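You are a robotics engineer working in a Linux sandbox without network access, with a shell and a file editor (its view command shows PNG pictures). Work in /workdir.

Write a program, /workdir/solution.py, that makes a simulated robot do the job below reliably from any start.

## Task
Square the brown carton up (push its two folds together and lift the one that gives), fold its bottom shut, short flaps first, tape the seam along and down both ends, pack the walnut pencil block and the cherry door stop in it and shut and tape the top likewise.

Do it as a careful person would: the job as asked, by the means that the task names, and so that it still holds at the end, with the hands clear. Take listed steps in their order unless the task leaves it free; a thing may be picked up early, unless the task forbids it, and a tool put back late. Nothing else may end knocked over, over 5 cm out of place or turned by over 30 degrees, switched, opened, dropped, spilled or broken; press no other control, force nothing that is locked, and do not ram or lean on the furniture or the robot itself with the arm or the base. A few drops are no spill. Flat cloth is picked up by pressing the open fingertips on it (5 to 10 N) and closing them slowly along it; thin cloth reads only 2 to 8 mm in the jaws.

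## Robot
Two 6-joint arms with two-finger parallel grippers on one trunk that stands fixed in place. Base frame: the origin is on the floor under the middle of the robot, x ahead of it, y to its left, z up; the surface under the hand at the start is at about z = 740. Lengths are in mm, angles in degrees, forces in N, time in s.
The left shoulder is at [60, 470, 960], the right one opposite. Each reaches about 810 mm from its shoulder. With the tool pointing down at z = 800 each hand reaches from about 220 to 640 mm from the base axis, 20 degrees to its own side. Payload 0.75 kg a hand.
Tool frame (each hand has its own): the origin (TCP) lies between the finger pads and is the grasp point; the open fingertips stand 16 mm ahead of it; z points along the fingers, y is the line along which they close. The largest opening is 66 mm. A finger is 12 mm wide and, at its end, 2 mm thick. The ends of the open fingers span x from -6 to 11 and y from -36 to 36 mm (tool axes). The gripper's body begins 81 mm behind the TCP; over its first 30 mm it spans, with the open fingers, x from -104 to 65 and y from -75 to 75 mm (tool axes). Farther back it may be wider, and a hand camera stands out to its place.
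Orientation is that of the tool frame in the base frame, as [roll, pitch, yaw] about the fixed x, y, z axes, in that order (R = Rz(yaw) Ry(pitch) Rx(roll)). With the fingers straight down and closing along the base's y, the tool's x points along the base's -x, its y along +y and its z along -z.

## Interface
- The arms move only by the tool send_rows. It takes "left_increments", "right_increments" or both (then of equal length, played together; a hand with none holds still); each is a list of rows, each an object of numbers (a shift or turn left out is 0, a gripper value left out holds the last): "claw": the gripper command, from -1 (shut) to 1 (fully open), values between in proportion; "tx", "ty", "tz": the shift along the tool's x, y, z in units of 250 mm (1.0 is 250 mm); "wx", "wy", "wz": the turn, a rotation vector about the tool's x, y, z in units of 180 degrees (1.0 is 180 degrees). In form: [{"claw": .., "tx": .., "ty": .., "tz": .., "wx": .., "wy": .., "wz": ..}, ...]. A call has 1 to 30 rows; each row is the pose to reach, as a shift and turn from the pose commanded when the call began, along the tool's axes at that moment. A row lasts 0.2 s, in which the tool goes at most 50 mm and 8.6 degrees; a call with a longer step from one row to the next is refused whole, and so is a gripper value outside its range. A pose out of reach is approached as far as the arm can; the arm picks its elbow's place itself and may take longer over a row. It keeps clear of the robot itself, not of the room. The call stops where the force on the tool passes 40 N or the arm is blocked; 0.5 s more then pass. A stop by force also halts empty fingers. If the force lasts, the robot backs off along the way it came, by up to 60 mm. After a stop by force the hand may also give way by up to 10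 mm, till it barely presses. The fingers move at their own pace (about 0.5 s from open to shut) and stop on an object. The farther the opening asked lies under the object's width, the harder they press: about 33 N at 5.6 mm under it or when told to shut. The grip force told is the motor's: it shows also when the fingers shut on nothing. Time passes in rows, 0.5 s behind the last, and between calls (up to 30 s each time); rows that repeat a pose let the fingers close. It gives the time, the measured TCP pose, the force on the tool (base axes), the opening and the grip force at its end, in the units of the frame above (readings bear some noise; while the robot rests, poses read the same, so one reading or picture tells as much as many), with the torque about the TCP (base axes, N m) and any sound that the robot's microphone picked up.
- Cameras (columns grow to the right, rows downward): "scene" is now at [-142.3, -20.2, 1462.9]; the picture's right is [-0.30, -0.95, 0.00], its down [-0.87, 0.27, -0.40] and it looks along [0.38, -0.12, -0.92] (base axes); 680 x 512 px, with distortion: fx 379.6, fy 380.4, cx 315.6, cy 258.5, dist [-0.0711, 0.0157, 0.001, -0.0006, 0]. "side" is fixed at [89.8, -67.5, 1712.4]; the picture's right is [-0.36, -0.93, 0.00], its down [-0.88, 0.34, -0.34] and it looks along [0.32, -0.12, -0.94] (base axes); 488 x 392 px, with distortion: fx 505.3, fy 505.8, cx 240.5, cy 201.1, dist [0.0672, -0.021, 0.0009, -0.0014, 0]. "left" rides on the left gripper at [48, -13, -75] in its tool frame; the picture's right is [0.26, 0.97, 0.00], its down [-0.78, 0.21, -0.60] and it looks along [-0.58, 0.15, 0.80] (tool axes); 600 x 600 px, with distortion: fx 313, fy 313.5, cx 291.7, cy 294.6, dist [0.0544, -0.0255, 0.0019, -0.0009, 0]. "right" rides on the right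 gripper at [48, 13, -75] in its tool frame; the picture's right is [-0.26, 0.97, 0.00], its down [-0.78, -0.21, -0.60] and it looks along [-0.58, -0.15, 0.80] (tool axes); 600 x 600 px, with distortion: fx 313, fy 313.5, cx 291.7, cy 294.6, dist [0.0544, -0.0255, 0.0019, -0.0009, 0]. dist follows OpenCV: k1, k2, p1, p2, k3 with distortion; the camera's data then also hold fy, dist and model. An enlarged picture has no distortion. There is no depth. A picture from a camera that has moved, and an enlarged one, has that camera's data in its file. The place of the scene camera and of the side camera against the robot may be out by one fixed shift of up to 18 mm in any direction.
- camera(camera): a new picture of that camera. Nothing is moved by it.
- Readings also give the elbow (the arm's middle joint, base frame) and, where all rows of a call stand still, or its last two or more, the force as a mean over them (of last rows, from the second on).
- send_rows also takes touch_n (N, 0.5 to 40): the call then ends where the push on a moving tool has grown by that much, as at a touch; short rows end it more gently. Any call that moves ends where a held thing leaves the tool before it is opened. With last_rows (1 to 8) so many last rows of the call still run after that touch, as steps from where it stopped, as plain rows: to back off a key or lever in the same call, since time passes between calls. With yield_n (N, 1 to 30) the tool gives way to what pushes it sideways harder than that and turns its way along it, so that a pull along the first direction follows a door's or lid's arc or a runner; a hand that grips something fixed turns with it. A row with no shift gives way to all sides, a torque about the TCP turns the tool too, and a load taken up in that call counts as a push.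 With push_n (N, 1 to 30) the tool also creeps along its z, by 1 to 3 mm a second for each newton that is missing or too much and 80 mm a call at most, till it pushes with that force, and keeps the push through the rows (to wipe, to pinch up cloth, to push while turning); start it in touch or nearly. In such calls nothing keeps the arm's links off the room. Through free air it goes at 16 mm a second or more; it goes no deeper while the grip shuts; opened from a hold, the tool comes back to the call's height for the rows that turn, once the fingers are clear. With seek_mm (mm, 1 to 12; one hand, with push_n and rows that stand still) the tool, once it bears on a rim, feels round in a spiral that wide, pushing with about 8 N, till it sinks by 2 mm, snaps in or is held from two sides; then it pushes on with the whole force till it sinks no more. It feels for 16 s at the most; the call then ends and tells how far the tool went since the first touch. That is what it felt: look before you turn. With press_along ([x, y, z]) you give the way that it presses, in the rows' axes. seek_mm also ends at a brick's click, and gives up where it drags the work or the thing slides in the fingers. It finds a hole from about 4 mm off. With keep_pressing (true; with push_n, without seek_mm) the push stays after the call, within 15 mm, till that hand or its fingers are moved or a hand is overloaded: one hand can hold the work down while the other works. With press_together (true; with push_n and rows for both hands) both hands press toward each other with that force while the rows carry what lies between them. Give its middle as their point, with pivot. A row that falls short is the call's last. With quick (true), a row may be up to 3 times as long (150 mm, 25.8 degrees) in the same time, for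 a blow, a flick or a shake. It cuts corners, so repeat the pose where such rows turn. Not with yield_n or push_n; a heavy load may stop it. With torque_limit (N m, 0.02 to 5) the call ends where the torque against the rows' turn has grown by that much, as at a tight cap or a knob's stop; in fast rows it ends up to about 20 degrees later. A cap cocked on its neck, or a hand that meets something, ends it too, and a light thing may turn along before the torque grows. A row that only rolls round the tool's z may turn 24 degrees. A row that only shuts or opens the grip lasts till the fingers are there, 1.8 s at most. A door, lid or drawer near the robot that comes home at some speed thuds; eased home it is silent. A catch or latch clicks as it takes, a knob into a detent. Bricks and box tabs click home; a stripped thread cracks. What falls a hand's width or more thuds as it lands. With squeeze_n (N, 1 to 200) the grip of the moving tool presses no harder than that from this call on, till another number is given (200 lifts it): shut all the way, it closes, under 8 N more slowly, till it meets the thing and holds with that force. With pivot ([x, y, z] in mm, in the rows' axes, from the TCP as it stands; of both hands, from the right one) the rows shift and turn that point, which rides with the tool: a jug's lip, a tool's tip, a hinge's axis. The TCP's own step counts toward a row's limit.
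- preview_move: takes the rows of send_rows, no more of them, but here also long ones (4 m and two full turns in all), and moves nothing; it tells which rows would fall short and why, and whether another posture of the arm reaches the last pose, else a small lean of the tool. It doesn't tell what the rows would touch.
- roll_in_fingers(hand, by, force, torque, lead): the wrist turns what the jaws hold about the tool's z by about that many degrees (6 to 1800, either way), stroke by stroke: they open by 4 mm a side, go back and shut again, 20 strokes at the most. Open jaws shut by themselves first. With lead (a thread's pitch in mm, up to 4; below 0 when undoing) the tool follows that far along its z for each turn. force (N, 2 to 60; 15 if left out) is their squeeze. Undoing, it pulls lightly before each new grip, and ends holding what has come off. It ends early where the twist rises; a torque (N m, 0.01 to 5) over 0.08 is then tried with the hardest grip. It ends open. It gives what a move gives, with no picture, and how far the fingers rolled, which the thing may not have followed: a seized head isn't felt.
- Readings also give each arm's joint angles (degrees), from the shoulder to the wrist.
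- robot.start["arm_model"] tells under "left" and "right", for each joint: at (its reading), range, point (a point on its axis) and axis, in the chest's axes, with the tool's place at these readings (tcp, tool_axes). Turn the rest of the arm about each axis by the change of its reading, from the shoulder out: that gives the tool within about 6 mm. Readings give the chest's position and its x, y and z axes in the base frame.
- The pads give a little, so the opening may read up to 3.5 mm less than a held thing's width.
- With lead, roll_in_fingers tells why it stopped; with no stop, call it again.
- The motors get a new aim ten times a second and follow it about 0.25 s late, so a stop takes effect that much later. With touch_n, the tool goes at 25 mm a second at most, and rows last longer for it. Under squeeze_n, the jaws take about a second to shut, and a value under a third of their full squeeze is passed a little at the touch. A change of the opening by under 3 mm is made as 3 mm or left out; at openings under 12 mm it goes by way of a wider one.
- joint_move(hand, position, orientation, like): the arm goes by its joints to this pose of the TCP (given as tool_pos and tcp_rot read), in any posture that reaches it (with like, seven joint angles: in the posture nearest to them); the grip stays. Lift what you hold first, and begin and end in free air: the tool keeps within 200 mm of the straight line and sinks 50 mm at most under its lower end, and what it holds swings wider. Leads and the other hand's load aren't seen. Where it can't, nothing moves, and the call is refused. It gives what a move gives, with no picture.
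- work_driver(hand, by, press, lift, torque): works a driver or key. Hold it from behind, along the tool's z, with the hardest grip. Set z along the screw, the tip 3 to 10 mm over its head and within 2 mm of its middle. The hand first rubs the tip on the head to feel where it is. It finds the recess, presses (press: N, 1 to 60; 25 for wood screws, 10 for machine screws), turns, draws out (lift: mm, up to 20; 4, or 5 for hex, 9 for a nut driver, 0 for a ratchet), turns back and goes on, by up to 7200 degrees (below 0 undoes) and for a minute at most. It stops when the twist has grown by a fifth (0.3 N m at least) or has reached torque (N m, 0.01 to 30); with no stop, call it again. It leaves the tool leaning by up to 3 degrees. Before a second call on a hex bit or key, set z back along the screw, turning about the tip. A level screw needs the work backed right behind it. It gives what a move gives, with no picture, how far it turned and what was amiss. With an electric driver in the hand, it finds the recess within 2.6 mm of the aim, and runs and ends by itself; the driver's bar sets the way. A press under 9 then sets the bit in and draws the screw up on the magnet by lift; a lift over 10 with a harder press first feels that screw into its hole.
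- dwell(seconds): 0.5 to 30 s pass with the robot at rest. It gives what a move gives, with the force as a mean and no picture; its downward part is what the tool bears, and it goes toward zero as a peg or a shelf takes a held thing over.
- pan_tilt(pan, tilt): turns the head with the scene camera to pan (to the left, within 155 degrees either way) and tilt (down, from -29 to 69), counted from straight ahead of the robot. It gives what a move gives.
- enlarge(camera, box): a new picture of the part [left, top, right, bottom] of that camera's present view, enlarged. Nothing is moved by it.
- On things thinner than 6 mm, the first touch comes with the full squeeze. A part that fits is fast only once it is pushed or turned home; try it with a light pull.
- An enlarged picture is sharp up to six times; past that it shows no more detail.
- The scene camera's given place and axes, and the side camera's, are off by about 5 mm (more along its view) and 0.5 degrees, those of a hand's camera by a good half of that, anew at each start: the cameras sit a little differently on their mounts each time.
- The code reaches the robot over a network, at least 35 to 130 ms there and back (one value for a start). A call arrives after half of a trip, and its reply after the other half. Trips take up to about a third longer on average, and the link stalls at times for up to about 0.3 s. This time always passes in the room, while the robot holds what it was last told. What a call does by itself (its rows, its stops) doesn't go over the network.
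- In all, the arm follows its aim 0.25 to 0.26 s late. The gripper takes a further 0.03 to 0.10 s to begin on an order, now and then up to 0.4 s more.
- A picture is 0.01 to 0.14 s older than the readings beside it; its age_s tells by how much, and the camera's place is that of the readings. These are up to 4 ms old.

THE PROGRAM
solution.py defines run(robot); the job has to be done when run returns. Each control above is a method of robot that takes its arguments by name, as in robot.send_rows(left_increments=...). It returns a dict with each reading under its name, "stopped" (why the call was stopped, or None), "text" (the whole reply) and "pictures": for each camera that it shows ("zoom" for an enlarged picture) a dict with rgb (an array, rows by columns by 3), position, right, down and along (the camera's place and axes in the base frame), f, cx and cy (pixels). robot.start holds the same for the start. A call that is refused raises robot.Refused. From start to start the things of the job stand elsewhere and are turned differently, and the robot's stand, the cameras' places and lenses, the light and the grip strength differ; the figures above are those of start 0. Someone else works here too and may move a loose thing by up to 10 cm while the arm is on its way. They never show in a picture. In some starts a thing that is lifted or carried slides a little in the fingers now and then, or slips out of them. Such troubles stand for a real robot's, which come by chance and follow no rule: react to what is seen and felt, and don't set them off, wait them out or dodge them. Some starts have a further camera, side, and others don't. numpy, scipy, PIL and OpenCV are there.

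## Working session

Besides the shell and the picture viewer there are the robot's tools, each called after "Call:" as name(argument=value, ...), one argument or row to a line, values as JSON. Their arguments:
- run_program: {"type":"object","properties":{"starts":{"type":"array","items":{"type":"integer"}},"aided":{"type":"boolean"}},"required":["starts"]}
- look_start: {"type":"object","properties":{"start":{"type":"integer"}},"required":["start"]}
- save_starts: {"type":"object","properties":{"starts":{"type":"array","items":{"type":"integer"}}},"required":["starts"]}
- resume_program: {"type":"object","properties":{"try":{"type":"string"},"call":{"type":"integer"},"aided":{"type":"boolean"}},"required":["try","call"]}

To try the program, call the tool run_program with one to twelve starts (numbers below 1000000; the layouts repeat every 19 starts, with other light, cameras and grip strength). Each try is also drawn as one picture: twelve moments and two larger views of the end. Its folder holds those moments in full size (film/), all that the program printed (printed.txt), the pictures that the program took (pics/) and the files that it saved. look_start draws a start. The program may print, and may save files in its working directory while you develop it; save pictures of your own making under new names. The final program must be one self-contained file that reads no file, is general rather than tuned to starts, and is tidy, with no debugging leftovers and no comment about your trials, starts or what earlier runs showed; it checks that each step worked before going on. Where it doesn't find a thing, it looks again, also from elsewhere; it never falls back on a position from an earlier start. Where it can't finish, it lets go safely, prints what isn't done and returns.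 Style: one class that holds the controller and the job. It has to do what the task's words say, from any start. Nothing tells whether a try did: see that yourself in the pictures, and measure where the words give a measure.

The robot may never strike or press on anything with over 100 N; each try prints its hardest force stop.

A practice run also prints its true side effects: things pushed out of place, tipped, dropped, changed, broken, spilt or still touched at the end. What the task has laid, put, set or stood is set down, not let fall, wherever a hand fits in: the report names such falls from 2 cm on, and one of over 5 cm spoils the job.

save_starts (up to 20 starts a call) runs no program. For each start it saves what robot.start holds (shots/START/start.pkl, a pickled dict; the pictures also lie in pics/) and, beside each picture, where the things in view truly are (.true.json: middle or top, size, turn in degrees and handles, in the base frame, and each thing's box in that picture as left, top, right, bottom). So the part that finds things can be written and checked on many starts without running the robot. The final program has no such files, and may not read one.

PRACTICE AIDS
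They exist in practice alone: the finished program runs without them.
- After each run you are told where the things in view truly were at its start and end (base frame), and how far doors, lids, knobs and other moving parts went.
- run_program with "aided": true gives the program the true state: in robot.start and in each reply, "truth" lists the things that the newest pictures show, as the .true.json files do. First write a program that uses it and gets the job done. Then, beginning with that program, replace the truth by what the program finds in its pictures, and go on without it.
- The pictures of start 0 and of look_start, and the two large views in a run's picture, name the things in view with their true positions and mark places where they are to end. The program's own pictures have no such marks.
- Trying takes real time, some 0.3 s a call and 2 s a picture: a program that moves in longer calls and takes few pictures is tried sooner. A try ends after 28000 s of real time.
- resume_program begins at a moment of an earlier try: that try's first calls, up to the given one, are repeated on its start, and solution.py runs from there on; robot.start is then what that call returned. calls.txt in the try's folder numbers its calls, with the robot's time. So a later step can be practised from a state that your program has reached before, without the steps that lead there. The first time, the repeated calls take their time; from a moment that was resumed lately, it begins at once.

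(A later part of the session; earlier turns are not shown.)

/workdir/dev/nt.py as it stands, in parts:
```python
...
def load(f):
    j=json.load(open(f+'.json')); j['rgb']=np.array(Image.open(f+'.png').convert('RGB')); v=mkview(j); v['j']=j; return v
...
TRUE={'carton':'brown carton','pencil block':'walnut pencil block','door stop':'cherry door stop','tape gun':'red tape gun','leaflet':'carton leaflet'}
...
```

```bash
cd /workdir; cat dev/b3.py; cat > dev/c1.py <<'E'
exec(open('/workdir/dev/nt.py').read())
for s in range(19):
    T={}
    for f in glob.glob(f'/workdir/shots/{s}/pics/*.true.json'):
        for t in json.load(open(f))['things']: T[t['name']]=t
    print(s,*['%s(%d,%d,%d)'%(k[:4],*T[v]['centre'][:2],T[v]['yaw']) for k,v in TRUE.items() if v in T],[k for k in T if not k.startswith('brown') and k not in TRUE.values()])
E
python3 dev/c1.py; sed -n 1,60p dev/core.py; head -5 runs/059_start3/calls.txt
```

```text
exec(open('/workdir/dev/nt.py').read())
WHERE={'carton':((400,-150,-90),(200,330),range(-60,61,6)),'pencil block':((430,130,0),(230,330),range(0,180,12)),'door stop':((430,130,0),(230,330),range(0,360,12)),'tape gun':((430,-530,0),(200,260),range(-60,61,8)),'leaflet':((720,-150,-90),(160,260),range(-30,31,6)),'mat':((480,-150,-90),(160,260),range(-8,9,4))}
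ims=[]; LAY={}
for n in range(19):
    r=pickle.load(open(f'/workdir/shots/{n}/start.pkl','rb')); v=mkview(r['pictures']['scene'],arm_screens(r)); T={}
    for c in('scene','side','left','right'): T.update({t['name']:t for t in json.load(open(f'/workdir/shots/{n}/pics/000_{c}.true.json'))['things']})
    out=[]; th=[]; t0=time.time()
    for name,(at,reach,turns) in WHERE.items():
        R=[refine([v],g,[8,8,3,.3,.3,5]) for g in likely_places(v,v['cam'],lying(name,*at),reach,turns,4)]; k=int(np.argmax([x['match'] for x in R])); b=R[k]['thing']; th.append(b); t=T.get(TRUE.get(name))
        out.append('%d %.2f/%.2f '%(k,R[k]['match'],sorted(x['match'] for x in R)[-2])+(str(np.r_[(b['pose'][0]-t['centre'])[:2],wrap(heading(b['pose'][1][:,0])-t['yaw'],180 if 'block' in name else 360)].round().astype(int)) if t else '@'+str(np.r_[b['pose'][0][:2],heading(b['pose'][1][:,0])].round().astype(int))))
    print(n,round(time.time()-t0,1),' | '.join(out))
    if n in(0,1,9,16): ims.append(draw(v,th,scale=2)[:760])
sheet(ims,2,960)
0 cart(345,-280,-90) penc(436,89,95) door(293,77,-125) tape(365,-630,0) leaf(645,-280,-90) ['blue buffing cloth']
1 cart(377,-370,-54) penc(551,74,132) door(350,52,126) tape(491,-648,-12) leaf(760,-299,-89) ['blue buffing cloth']
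2 cart(369,-103,-67) penc(475,256,136) door(298,239,174) tape(395,-408,-20) ['blue buffing cloth']
3 cart(434,-149,-112) penc(444,143,-122) door(318,141,-94) tape(437,-577,21) leaf(702,-127,-106) []
4 cart(391,-243,-88) penc(467,45,-92) door(304,158,-165) tape(415,-580,0) leaf(695,-230,-90) ['blue buffing cloth', 'touch-up case right catch']
5 penc(469,221,-94) door(339,231,16) leaf(702,-95,-93) ['blue buffing cloth']
6 cart(383,-276,-82) penc(554,-10,-149) door(387,123,87) tape(436,-621,5) []
7 cart(461,-126,-114) penc(488,200,41) door(315,141,-133) leaf(704,-151,-101) []
8 cart(433,-178,-96) penc(540,187,-60) door(377,154,-57) []
9 cart(478,-9,-113) penc(533,277,61) door(430,298,-73) ['blue buffing cloth']
10 cart(396,-148,-96) penc(483,112,60) door(347,109,14) tape(428,-499,-1) leaf(714,-190,-99) ['blue buffing cloth']
11 cart(343,-165,-82) penc(503,279,158) door(378,283,-92) []
12 cart(418,-196,-77) penc(548,84,-54) door(403,97,-24) tape(493,-542,20) []
13 cart(426,-46,-87) penc(554,272,1) door(388,235,-28) tape(457,-419,-5) leaf(750,-56,-98) []
14 cart(345,-130,-90) penc(415,200,-90) door(293,263,162) tape(365,-480,0) leaf(645,-130,-90) ['blue buffing cloth']
15 cart(445,-130,-90) penc(553,168,-99) door(381,168,78) tape(465,-480,0) leaf(745,-130,-90) []
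16 penc(579,45,11) door(408,71,-91) []
17 cart(473,-161,-96) penc(560,239,33) door(387,183,-175) tape(446,-501,-15) leaf(760,-169,-87) []
18 cart(405,-165,-94) penc(480,151,-35) door(310,54,175) tape(415,-580,0) leaf(695,-230,-90) ['blue buffing cloth']
import math, json, pickle, warnings
warnings.simplefilter('ignore')
import numpy as np
import cv2
from PIL import Image
from scipy.spatial.transform import Rotation as Rot, Slerp

def unit(v):
    v=np.asarray(v,float); return v/np.linalg.norm(v)
def rpy2R(a): return Rot.from_euler('xyz',a,degrees=True).as_matrix()
def R2rpy(R): return Rot.from_matrix(R).as_euler('xyz',degrees=True)
def rot(axis,deg): return Rot.from_rotvec(unit(axis)*math.radians(deg)).as_matrix()
def frame(z,y=None,x=None):
    z=unit(z)
    if y is not None:
        y=np.asarray(y,float); y=unit(y-z*(y@z)); x=np.cross(y,z)
    else:
        x=np.asarray(x,float); x=unit(x-z*(x@z)); y=np.cross(z,x)
    return np.column_stack([x,y,z])
DOWN=frame([0,0,-1],[0,1,0])
UP=np.array([0,0,1.])
np.set_printoptions(precision=1,suppress=True,linewidth=200)

STATE=None
PREVIEW=False
class Count:
    def __init__(s,robot,n): s.__dict__.update(_r=robot,n=n)
    def __getattr__(s,k):
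        f=getattr(s._r,k)
        if k in('start','Refused'): return f
        def g(**a):
            s.__dict__['n']+=1
            return f(**a)
        return g
class Dev:
    def __init__(s,robot):
        s.robot=Count(robot,0); s.r=robot.start; s.truth={}
        s.cmd={}; s.v={}
        if STATE:
            import base64
            st=pickle.loads(base64.b64decode(STATE)); s.robot.__dict__['n']=st.pop('n'); s.__dict__.update(st)
            s.note(robot.start)
        else:
            s.note(robot.start)
            for h in('left','right'): s.cmd[h]=s.pose(h)
    def save(s,name):
        r={k:v for k,v in s.r.items() if k!='pictures'}
        pickle.dump(dict(n=s.robot.n,cmd=s.cmd,truth=s.truth,v=s.v,r=r),open(name+'.pkl','wb')); print('SAVED',name,s.robot.n)
    def note(s,r):
        if 'left_tool_pos' in r: s.r=r
        for l in r.get('text','').splitlines():
            if l.startswith('heard'): s.v['heard']=s.v.get('heard','')+l[6:]+('*' if r.get('pictures') else '')
        for o in r.get('truth',[]) or []: s.truth[o['name']]=o
        return r
    def pose(s,h): return np.array(s.r[h+'_tool_pos'],float),rpy2R(s.r[h+'_tcp_rot'])
    def jm(s,h,p,R,**k):
        r=s.note(s.robot.joint_move(hand=h,position=[float(v) for v in p],orientation=[float(v) for v in R2rpy(R)],**k))
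        s.cmd[h]=(np.array(p,float),R)
        if r['stopped']: print('JM stop',r['stopped']); s.cmd[h]=s.pose(h)
        return r
1 1.2 s pan_tilt
2 3.4 s send_rows
3 6.5 s send_rows
4 6.6 s camera
5 7.0 s camera
```

```bash
cd /workdir; cat > dev/c1.py <<'E'
exec(open('/workdir/dev/nt.py').read())
for s in range(19):
    T={}
    for f in glob.glob(f'/workdir/shots/{s}/pics/*.true.json'):
        for t in json.load(open(f))['things']: T[t['name']]=t
    print(s,[(k,t.get('centre'),t.get('size')) for k,t in T.items() if not k.startswith('brown') and k not in TRUE.values()])
E
python3 dev/c1.py | grep -v '\[\]'; python3 dev/b3.py
```

```text
0 [('blue buffing cloth', [551.0, 255.0, 758.0], None)]
1 [('blue buffing cloth', [651.0, 255.0, 758.0], None)]
2 [('blue buffing cloth', [601.0, 455.0, 758.0], None)]
4 [('blue buffing cloth', [601.0, 305.0, 758.0], None), ('touch-up case right catch', [663.0, 708.0, 605.0], None)]
5 [('blue buffing cloth', [601.0, 405.0, 758.0], None)]
9 [('blue buffing cloth', [701.0, 455.0, 758.0], None)]
10 [('blue buffing cloth', [601.0, 355.0, 758.0], None)]
14 [('blue buffing cloth', [551.0, 405.0, 758.0], None)]
18 [('blue buffing cloth', [601.0, 305.0, 758.0], None)]
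0 2.0 0 0.90/0.15 [ 9 -8  0] | 0 0.89/0.40 [  8 -10   0] | 1 0.90/0.65 [  8 -11   0] | 0 0.85/0.46 [10 -8  0] | 1 0.15/0.14 [-59   6 -20] | 1 0.37/0.37 @[ 432 -289  -90]
1 2.1 0 0.83/0.44 [-4 12  0] | 0 0.90/0.60 [ 4 10 -1] | 0 0.91/0.67 [ 2 10  0] | 0 0.71/0.41 [2 6 0] | 1 0.91/0.79 [-23   9  -1] | 0 0.40/0.20 @[ 492 -271  -90]
2 2.2 0 0.88/0.38 [-5 14  0] | 0 0.87/0.44 [ 0 16  0] | 1 0.77/0.59 [-3 13  1] | 0 0.79/0.41 [ 0 10  0] | 0 0.93/0.59 @[691 -48 -81] | 0 0.60/0.47 @[447 -67 -90]
3 2.2 0 0.88/0.28 [9 3 0] | 0 0.60/0.35 [11  3 -1] | 1 0.83/0.60 [11  2  1] | 0 0.71/0.22 [13  2  0] | 0 0.92/0.80 [-7 10  1] | 0 0.73/0.61 @[ 460 -177  -90]
4 2.2 0 0.90/0.41 [-2 -2  0] | 0 0.86/0.67 [-2 -3  1] | 1 0.90/0.77 [-4 -4  0] | 0 0.76/0.32 [ 3 -4  0] | 0 0.97/0.65 [-22  -1   0] | 0 0.44/0.44 @[ 445 -233  -90]
5 2.1 0 0.88/0.14 @[340 -39 -66] | 0 0.71/0.47 [ -5 -14  -1] | 0 0.89/0.66 [ -4 -12   0] | 0 0.56/0.31 @[ 432 -519    7] | 3 0.39/0.19 [-16 161   0] | 0 0.72/0.69 @[ 441 -142  -90]
6 2.1 0 0.85/0.55 [10 -8  0] | 0 0.81/0.66 [11 -9 -1] | 0 0.91/0.66 [11 -9  0] | 0 0.81/0.36 [ 14 -13   0] | 0 0.96/0.83 @[ 745 -267  -93] | 0 0.52/0.22 @[ 501 -289  -90]
7 2.1 0 0.88/0.27 [-2 16  0] | 0 0.85/0.35 [ 4 15  0] | 1 0.81/0.68 [ 1 16 -1] | 0 0.75/0.26 @[ 420 -485    8] | 0 0.95/0.95 [-20  17  -1] | 1 0.49/0.47 @[ 413 -114  -91]
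8 2.2 0 0.89/0.39 [ 4 -2  0] | 0 0.76/0.40 [ 2 -4 -1] | 0 0.81/0.58 [ 4 -4  0] | 0 0.62/0.18 @[ 471 -513   -3] | 2 0.90/0.23 @[ 737 -291  -84] | 0 0.72/0.42 @[ 498 -183  -90]
9 2.0 0 0.88/0.72 [ 1 -6  0] | 0 0.89/0.50 [ 5 -4  0] | 0 0.92/0.63 [ 4 -5  1] | 1 0.65/0.28 @[ 552 -438   20] | 0 0.83/0.26 @[804 -79 -88] | 0 0.72/0.35 @[545 -87 -90]
10 2.1 0 0.89/0.14 [10 -1  1] | 0 0.72/0.38 [10 -1  0] | 0 0.86/0.58 [10 -2  1] | 0 0.76/0.29 [15 -2  1] | 0 0.98/0.65 [-6  4  0] | 0 0.50/0.41 @[ 457 -181  -90]
11 2.1 2 0.83/0.82 [  7 -10   1] | 0 0.68/0.43 [ 8 -9  1] | 0 0.84/0.61 [  7 -14   0] | 0 0.63/0.49 @[ 479 -474    1] | 1 0.51/0.37 @[731 -18 -82] | 0 0.53/0.21 @[502 -91 -90]
12 2.2 0 0.89/0.43 [ 12 -12   0] | 0 0.86/0.54 [ 11 -13   1] | 0 0.76/0.52 [ 11 -15  -1] | 0 0.69/0.34 [ 20 -17   0] | 2 0.86/0.85 @[ 742 -208  -86] | 0 0.45/0.27 @[ 505 -194  -90]
13 2.1 0 0.89/0.88 [-1 12  0] | 0 0.83/0.82 [ 0 12  1] | 0 0.82/0.49 [ 0 10  1] | 0 0.79/0.07 [ 5 12  0] | 2 0.89/0.67 [-18  17   0] | 0 0.69/0.33 @[494 -18 -90]
14 2.0 0 0.88/0.38 [-5  7  0] | 0 0.90/0.44 [-4  7  1] | 0 0.91/0.64 [-5 10  0] | 0 0.85/0.38 [-3  4  0] | 0 0.92/0.75 [-24   7   0] | 0 0.43/0.42 @[ 390 -123  -90]
15 2.0 0 0.87/0.41 [-14  11   0] | 0 0.71/0.44 [-20   8   1] | 0 0.74/0.58 [-17   8   1] | 0 0.77/0.28 [-12  12   0] | 0 0.80/0.72 [-43  17  -1] | 0 0.80/0.57 @[ 478 -119  -90]
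16 2.1 0 0.85/0.43 @[ 504 -338  -92] | 0 0.78/0.61 [-13  -1   0] | 1 0.82/0.58 [-13  -1  -1] | 0 0.74/0.33 @[ 474 -683   -3] | 3 0.96/0.41 @[ 768 -303  -94] | 0 0.59/0.28 @[ 525 -283  -91]
17 2.0 0 0.88/0.40 [-3  3  0] | 0 0.85/0.43 [-7  1  0] | 1 0.78/0.66 [-7 -2  0] | 0 0.60/0.30 [-1  5  0] | 0 0.95/0.63 [-25   3   0] | 0 0.63/0.34 @[ 490 -129  -90]
18 2.4 0 0.90/0.14 [-3  7 -1] | 0 0.69/0.46 [ 4  8 -2] | 1 0.78/0.66 [-2  6 -1] | 0 0.65/0.33 [-5  3  0] | 1 0.96/0.69 [-20   4  -1] | 0 0.44/0.30 @[ 441 -224  -90]
```

View /tmp/m.png

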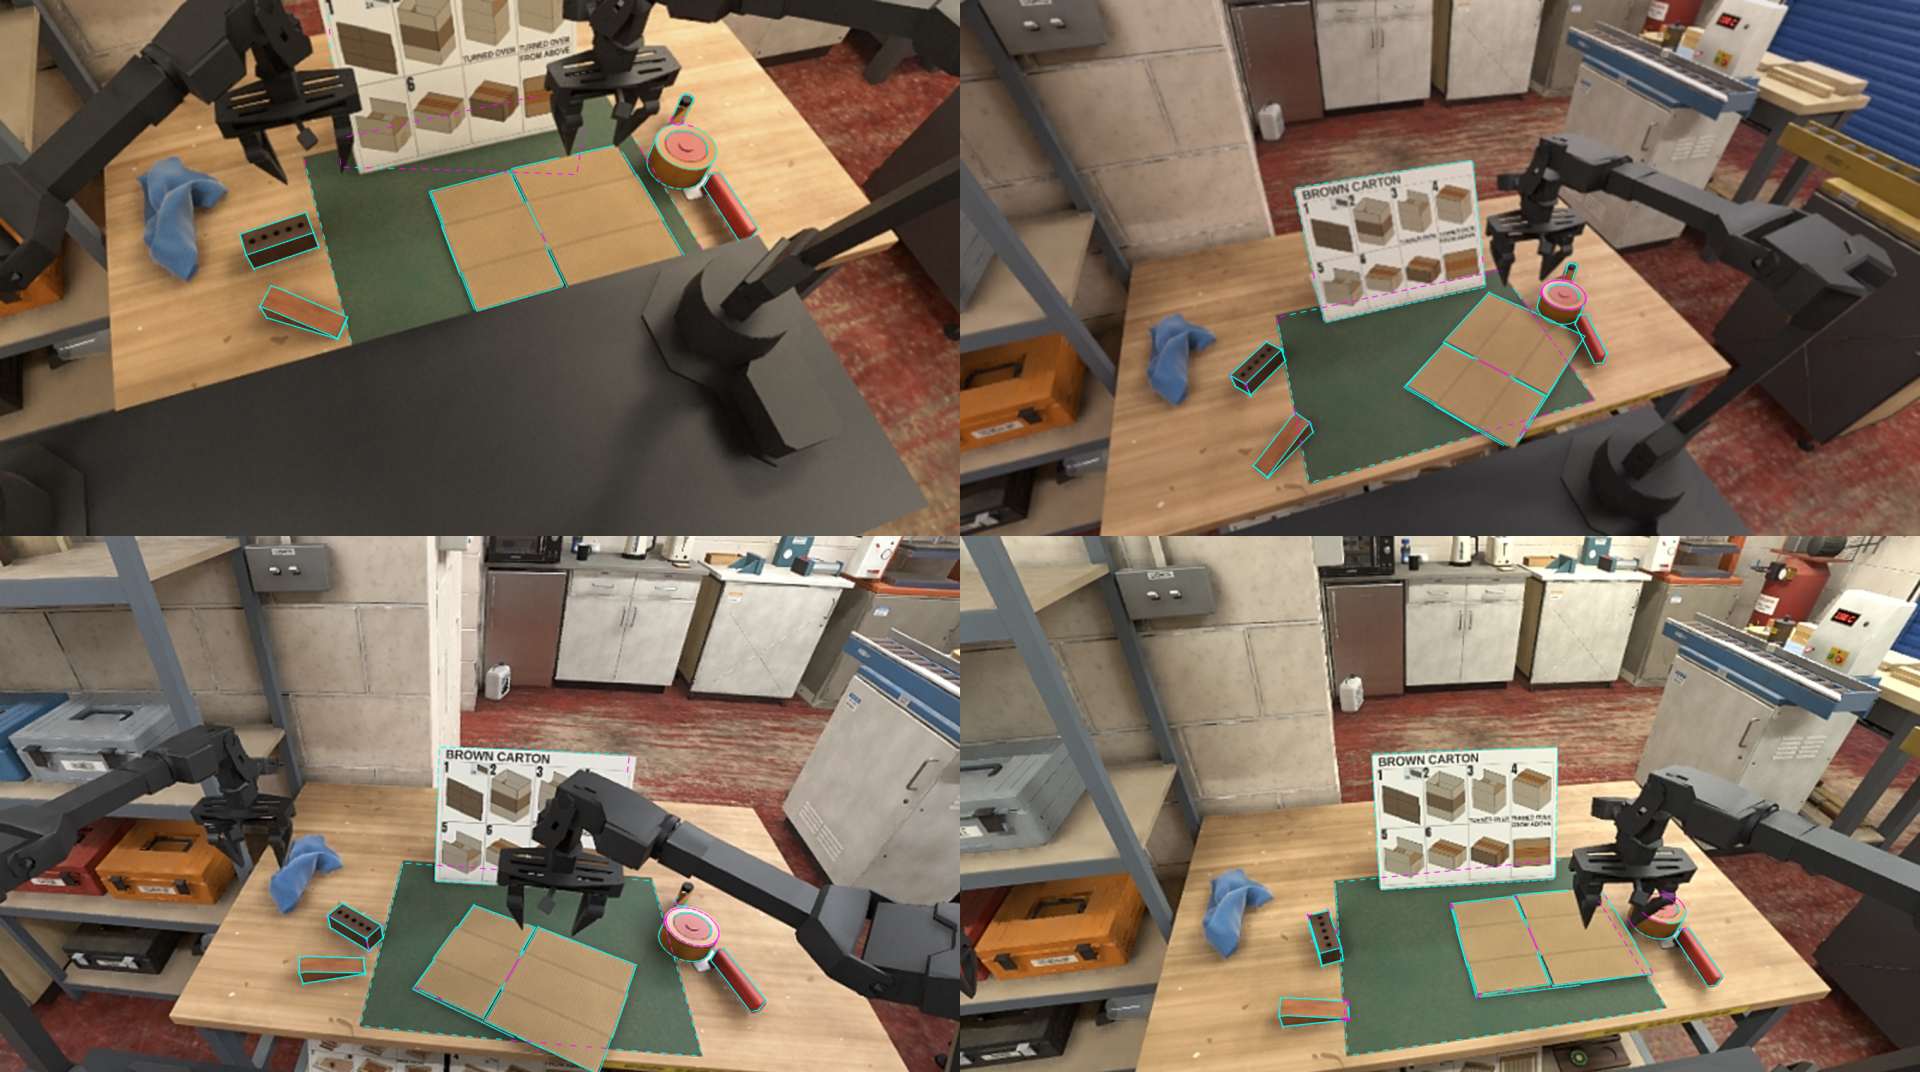

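```bash
cd /workdir; for f in e25 e26 e27; do echo "#### $f"; cat dev/$f.py | cut -c1-330; done; grep -h -E "^(A[0-9]+|AB[0-9]+|out|free|hold|left off|rest|bent [0-9]+) " runs/0{29,30,31,32,33,34,35,36}_start15/printed.txt | cut -c1-130 | head -60
```

```text
#### e25
def run(robot):
    d=Dev(robot); P,u,w=seam(d); RL=ori(hd(-u)-8,45); oL=(11,0,16)
    d.go('right',d.cmd['right'][0]-UP*7,v=5); rep(d,'B')
    tip=d.tip('left',oL)-P(0,0,0); print('left tip',tip@u,tip@w,tip[2]); zl=tip[2]
    d.go('left',tcp(P(55,27,zl+3),d.cmd['left'][1],oL),v=5); e=settle(d,'left',d.cmd['left'],mask=(1,1,0))
    d.play(left=[tcp(P(55+20*f,27-27*f,zl+3)+e,ori(hd(-u)-25+17*f,45),oL)+(claw(52*f),) for f in np.linspace(0,1,8)]); d.go('left',d.cmd['left'][0]-UP*12,v=5); rep(d,'straddle')
    d.go('right',d.cmd['right'][0]+UP*30,d.cmd['right'][0]+UP*60-w*120,v=15); rep(d,'alone'); d.zoom('scene',P(0,0,0),90,'a'); d.save('straddle')
    d.note(d.robot.pan_tilt(pan=-20,tilt=55)); takegun(d,hd(w)); P,u,w=seam(d)
    q=gunat(d,P(-160,-60,0),0,u); print(ik('right',*q)); d.mv('right',q); gunrep(d,'up',P,u,w); Gun(d).fit(); d.go('right',gunat(d,P(-150,0,-50),0,u),v=15); gunrep(d,'at',P,u,w); d.pic('scene','b'); d.save('wall')
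#### e26
def run(robot):
    d=Dev(robot); P,u,w=seam(d); d.pic('left','a')
    p=d.cmd['left'][0]; d.go('left',p+UP*24,p+UP*26-w*16,p-w*14-UP*2,v=6); rep(d,'reseat'); d.pic('left','b'); d.save('wall')
    P,u,w=seam(d); G=lambda s,z,al=0:gunat(d,P(s,0,z),al,u); R=lambda t:gunrep(d,t,P,u,w)
    d.go('right',G(-125,-50),v=8)
    for s in(-118,-112,-106): d.go('right',G(s,-50),v=4); R(s)
    d.pic('right','c')
    for z in(-25,-5): d.go('right',G(-107,z),v=5); R(z)
    d.go('right',G(-107,6,3),G(-102,11,6),G(-95,11,10),v=4); R('edge'); d.pic('right','d')
    for s in(-60,-20): d.go('right',G(s,10,10),v=6); R(s)
    d.pic('right','e'); d.zoom('side',P(-50,0,0),70,'f'); d.save('mid'); print(d.r['text'][:900])
#### e27
def run(robot):
    d=Dev(robot); P,u,w=seam(d); RL=ori(hd(-u),45); oL=(11,0,16)
    d.go('right',d.cmd['right'][0]-u*25); d.go('left',d.cmd['left'][0]+UP*40+w*10,d.cmd['left'][0]+UP*85+w*10,v=10); rep(d,'off'); P,u,w=seam(d); RL=ori(hd(-u),45)
    d.go('left',tcp(P(70,-3,70),RL,oL),claw=1); e=settle(d,'left',d.cmd['left']); d.pic('left','a')
    d.go('left',tcp(P(70,-3,-5)+e,RL,oL),v=6); rep(d,'held'); d.pic('left','b')
    P,u,w=seam(d); G=lambda s,z,al=0:gunat(d,P(s,0,z),al,u); R=lambda t:gunrep(d,t,P,u,w)
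    d.go('right',G(-140,-35),v=8); d.save('wall')
    if min(ang(d,'front bottom flap'),ang(d,'back bottom flap'))<84: return
    for s in(-118,-106): d.go('right',G(s,-35),v=4); R(s)
    for z in(-15,5): d.go('right',G(-107,z),v=5); R(z)
    d.go('right',G(-107,14,3),G(-102,17,6),G(-95,14,10),v=4); R('edge'); d.pic('left','c')
    for s in(-60,-10): d.go('right',G(s,9,10),v=6); R(s)
    d.pic('left','d'); d.zoom('side',P(-50,0,0),70,'e'); d.zoom('scene',P(-50,0,0),50,'f'); d.save('mid')
free [421.5 -73.  818. ] [ 97.3 -22.9  -0. ]
free [ 403.5 -127.   866. ] [[  -4.2    0.    99.9]
bent 90 t 159.1 C [347.0, -84.0, 866.0] -58.0 90 W [25, 25] B [2, 1, 0, 0] T [-1, 0, 0, 0]
rest t 162.9 C [329.0, -126.0, 869.0] -51.0 89 W [56, 56] B [2, 1, 0, 0] T [-1, 0, 0, 0]
bent 120 t 167.9 C [342.0, -106.0, 867.0] -50.0 90 W [30, 30] B [2, 1, -1, -1] T [-1, 0, 1, 0]
rest t 171.8 C [350.0, -143.0, 875.0] -34.0 85 W [44, 44] B [1, 1, 0, -1] T [-1, 0, 1, 0]
bent 135 t 176.2 C [378.0, -176.0, 868.0] -23.0 91 W [47, 47] B [1, 1, 0, -1] T [-1, 0, 0, 0]
rest t 180.0 C [384.0, -171.0, 878.0] -14.0 88 W [43, 43] B [1, 1, 0, -1] T [-1, 0, 0, -1]
bent 150 t 184.5 C [402.0, -191.0, 872.0] -15.0 92 W [54, 54] B [1, 1, 0, -1] T [-1, 0, 0, 0]
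rest t 188.3 C [386.0, -166.0, 867.0] -12.0 89 W [39, 39] B [1, 1, 0, -1] T [-1, 0, 0, -1]
rest t 163.3 C [262.0, -121.0, 866.0] -64.0 90 W [62, 62] B [0, 0, 0, 1] T [-1, 0, 1, 0]
bent 30 t 172.0 C [283.0, -157.0, 866.0] -23.0 90 W [53, 53] B [1, 1, 0, 1] T [-1, 0, 1, 0]
left off t 156.1 C [341.0, -114.0, 885.0] -92.0 94 W [83, 83] B [0, 0, 0, 4] T [-1, 0, 1, 3]
free [ 410.  -137.5  866. ] [[   3.8   -0.    99.9]
bent 20 t 167.9 C [319.0, -139.0, 866.0] -64.0 90 W [67, 67] B [4, 3, 0, 1] T [-1, 0, 1, 1]
rest t 170.2 C [319.0, -139.0, 866.0] -64.0 90 W [67, 67] B [1, 1, 0, 1] T [-1, 0, 1, 1]
bent 45 t 173.1 C [307.0, -143.0, 866.0] -44.0 90 W [49, 49] B [2, 2, 0, 0] T [-1, 0, 1, 1]
bent 15 t 176.4 C [334.0, -143.0, 867.0] -88.0 90 W [84, 84] B [4, 0, 0, 0] T [-1, 0, 1, 1]
bent 30 t 178.6 C [339.0, -192.0, 867.0] -89.0 90 W [103, 103] B [8, 0, 0, 0] T [-1, 0, 1, 1]
bent 30 t 177.3 C [338.0, -189.0, 867.0] -89.0 90 W [102, 102] B [12, 0, 0, 0] T [-1, 0, 1, 1]
bent 45 t 179.6 C [353.0, -222.0, 866.0] -91.0 90 W [114, 114] B [12, 0, 0, -3] T [-1, 0, 0, 1]
bent 60 t 181.7 C [362.0, -241.0, 866.0] -91.0 90 W [122, 122] B [12, 0, 0, -5] T [-1, 0, 0, 1]
bent 75 t 183.9 C [377.0, -259.0, 867.0] -91.0 90 W [131, 131] B [3, 0, 0, 0] T [-1, 0, -1, 3]
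rest t 198.4 C [299.0, -159.0, 866.0] -89.0 90 W [82, 82] B [22, 0, -1, 0] T [-1, 0, 2, 0]
rest t 214.9 C [305.0, -153.0, 866.0] -91.0 90 W [83, 83] B [22, 22, -1, -2] T [-1, 0, 0, 2]
bent 50 t 225.5 C [318.0, -143.0, 866.0] -93.0 90 W [84, 84] B [44, 44, -2, -2] T [-1, 0, 0, 2]
bent 75 t 227.5 C [325.0, -144.0, 866.0] -94.0 90 W [85, 85] B [62, 68, -5, -6] T [-1, 0, -2, 7]
bent 100 t 229.5 C [319.0, -142.0, 866.0] -93.0 90 W [87, 87] B [89, 97, 1, -2] T [-1, 0, 2, 0]
rest t 232.3 C [317.0, -142.0, 866.0] -94.0 90 W [88, 88] B [72, 60, 0, -2] T [-1, 0, 2, 0]
bent 115 t 235.8 C [322.0, -143.0, 866.0] -94.0 90 W [88, 88] B [100, 102, 3, -2] T [-1, 0, -1, 3]
rest t 238.8 C [320.0, -143.0, 866.0] -94.0 90 W [88, 88] B [80, 71, 1, -2] T [-1, 0, 0, 2]
bent 130 t 242.4 C [318.0, -143.0, 866.0] -95.0 90 W [89, 89] B [105, 106, 12, -2] T [-1, 0, 3, -2]
rest t 245.6 C [319.0, -144.0, 866.0] -95.0 90 W [89, 89] B [90, 82, 3, -2] T [-1, 0, 2, 1]
```

```bash
cd /workdir; grep -H -E "^(A[0-9]+|AB[0-9]+|out|free|hold|left off|S1|straddle|alone|off|held) t" runs/0{37,38,39,40,41,42,43,44,45}_start15/printed.txt | cut -c6-8,30-150 | head -50; grep -H -E "^(rest|bent [0-9]+|54) " runs/0{36,37,38}_start15/printed.txt | cut -c6-8,30-150 | tail -14
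```

```text
038S1 t 285.6 [416.5 -96.  866. ] -27 W 87 [114, 74, 1, -1] [-1, 0, 1, 0] [ 2. -2.  5.] [3. 4. 0.] [ 3. -0.  2.] [ 3.  1. -5
038hold t 287.6 [416.  -96.5 866. ] -27 W 87 [115, 93, 1, -1] [-1, 0, 1, 0] [ 1. -2.  6.] [2. 1. 3.] [ 3. -0.  1.] [ 6. -2. 
038left off t 289.9 [416.  -96.5 866. ] -27 W 87 [95, 93, 1, -1] [-1, 0, 1, 0] [ 2. -3. -2.] [2. 1. 3.] [  0.   1. -21.] [ 5
038A20 t 297.3 [416. -97. 866.] -27 W 87 [95, 93, 1, 8] [-1, 0, 1, 0] [-3.  8.  1.] [ 2. -0.  3.] [ 4.  7. -8.] [ 5. -2.  0.
038A45 t 299.3 [ 415.  -109.5  866. ] -22 W 87 [96, 93, 1, 10] [-1, 0, 2, 0] [-2.  8.  3.] [ 0. -0.  2.] [ 8.  9. -6.] [ 6. 
040A25 t 300.8 [415.5 -86.5 867. ] -29 W 89 [96, 94, 1, 19] [-1, 0, -1, 0] [-2.  3.  1.] [1. 1. 4.] [-7. -2. -7.] [1. 2. 0.]
040A50 t 303.1 [415.  -84.5 867. ] -29 W 89 [95, 93, 1, 44] [-1, 0, -2, 0] [-2.  1.  1.] [2. 1. 3.] [-9. -3. -9.] [1. 3. 0.]
040A72 t 305.6 [415.5 -82.5 868. ] -29 W 89 [96, 94, 1, 65] [-1, 0, -3, 0] [-2.  1.  0.] [1. 2. 3.] [-10.  -5. -10.] [1. 3. 
040out t 308.2 [424.5 -76.  869. ] -28 W 89 [88, 88, 1, 66] [-1, 0, -3, 0] [-0.  1.  1.] [ 1.  0. -1.] [-3. -0. -9.] [  1.  
040free t 313.7 [424.5 -78.  866. ] -28 W 89 [84, 86, 1, 34] [-1, 0, 1, 0] [ 0. -5. -2.] [ 1.  1. -1.] [  1.  -2. -18.] [  1
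040AB25 t 329.4 [440.  -61.5 867. ] -24 W 89 [87, 88, 15, 58] [-1, 0, 1, 2] [0. 4. 2.] [-4. -8.  1.] [14. 11. -5.] [ 1. -7. 
040AB50 t 331.4 [443. -57. 866.] -24 W 89 [89, 89, 34, 78] [-1, 0, 0, 5] [3. 2. 6.] [-5. -6.  4.] [13.  9.  2.] [ 3. -5.  4.
040AB75 t 333.5 [442.5 -58.  866. ] -24 W 90 [90, 90, 54, 89] [-1, 0, 1, 4] [ 4. -1.  5.] [ 1. -1.  9.] [11.  6.  5.] [ 6.  
040AB95 t 335.5 [440. -62. 866.] -24 W 90 [90, 90, 73, 90] [-1, 0, 4, 1] [ 2. -1.  7.] [3. 3. 8.] [8. 2. 7.] [ 7.  3. 18.] 0
040AB105 t 337.5 [439. -63. 866.] -24 W 90 [90, 90, 85, 90] [-1, 0, 6, 0] [ 2. -2.  8.] [4. 2. 6.] [6. 1. 7.] [ 7.  4. 16.] 
041straddle t 345.9 [437. -61. 866.] -24 W 92 [90, 90, 90, 90] [-1, 0, 4, 1] [-4.  6. 12.] [ 0. -3. 12.] [9. 5. 7.] [ 7.  4.
041alone t 348.9 [435.5 -64.  866. ] -24 W 92 [90, 90, 76, 90] [-1, 0, 7, -2] [-0.  4. 11.] [ 3.  2. -0.] [6. 2. 7.] [ 1.  3
043off t 383.5 [421. -70. 866.] -16 W 90 [87, 87, 52, 52] [-1, 0, 1, -2] [ 1. -2. -2.] [-4. -2. -3.] [ -0.   3. -26.] [ -0. 
043held t 390.5 [420.5 -72.5 866. ] -17 W 90 [89, 89, 85, 78] [-1, 0, 3, -1] [-2.  2.  9.] [-2. -1. -3.] [-0. -1.  7.] [  0.
044held t 395.1 [418.5 -78.  866. ] -16 W 90 [90, 90, 90, 90] [-1, 0, 7, -5] [-5.  6. 20.] [ 6.  3. -6.] [-1. -5. 22.] [  7.
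045off t 342.9 [435.  -60.5 866. ] -23 W 92 [89, 88, 47, 56] [-1, 0, 2, 2] [ 1. -0. -2.] [2. 1. 1.] [ -2.   1. -26.] [ 3.  4
045held t 351.1 [413. -81. 866.] -13 W 90 [105, 87, 46, 51] [-1, 0, 2, 1] [ 1. -1.  4.] [ 2.  2. -0.] [ 1.  0. -2.] [ 1.  3.
03654 t 211.5 C [305.0, -153.0, 866.0] -91.0 90 W [83, 83] B [22, 31, -1, -2] T [-1, 0, 0, 2]
036rest t 214.9 C [305.0, -153.0, 866.0] -91.0 90 W [83, 83] B [22, 22, -1, -2] T [-1, 0, 0, 2]
036bent 50 t 225.5 C [318.0, -143.0, 866.0] -93.0 90 W [84, 84] B [44, 44, -2, -2] T [-1, 0, 0, 2]
036bent 75 t 227.5 C [325.0, -144.0, 866.0] -94.0 90 W [85, 85] B [62, 68, -5, -6] T [-1, 0, -2, 7]
036bent 100 t 229.5 C [319.0, -142.0, 866.0] -93.0 90 W [87, 87] B [89, 97, 1, -2] T [-1, 0, 2, 0]
036rest t 232.3 C [317.0, -142.0, 866.0] -94.0 90 W [88, 88] B [72, 60, 0, -2] T [-1, 0, 2, 0]
036bent 115 t 235.8 C [322.0, -143.0, 866.0] -94.0 90 W [88, 88] B [100, 102, 3, -2] T [-1, 0, -1, 3]
036rest t 238.8 C [320.0, -143.0, 866.0] -94.0 90 W [88, 88] B [80, 71, 1, -2] T [-1, 0, 0, 2]
036bent 130 t 242.4 C [318.0, -143.0, 866.0] -95.0 90 W [89, 89] B [105, 106, 12, -2] T [-1, 0, 3, -2]
036rest t 245.6 C [319.0, -144.0, 866.0] -95.0 90 W [89, 89] B [90, 82, 3, -2] T [-1, 0, 2, 1]
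037bent 10 t 271.8 C [394.0, -161.0, 866.0] -23.0 90 W [90, 90] B [59, 60, 5, 5] T [-1, 0, 0, 1]
037bent 20 t 273.2 C [407.0, -160.0, 866.0] -21.0 90 W [90, 90] B [59, 60, 5, 5] T [-1, 0, 0, 1]
037bent 30 t 274.6 C [413.0, -156.0, 866.0] -21.0 90 W [90, 90] B [59, 60, 5, 5] T [-1, 0, 0, 2]
037bent 45 t 276.5 C [419.0, -142.0, 866.0] -24.0 90 W [90, 90] B [59, 60, 5, 4] T [-1, 0, 0, 1]
```

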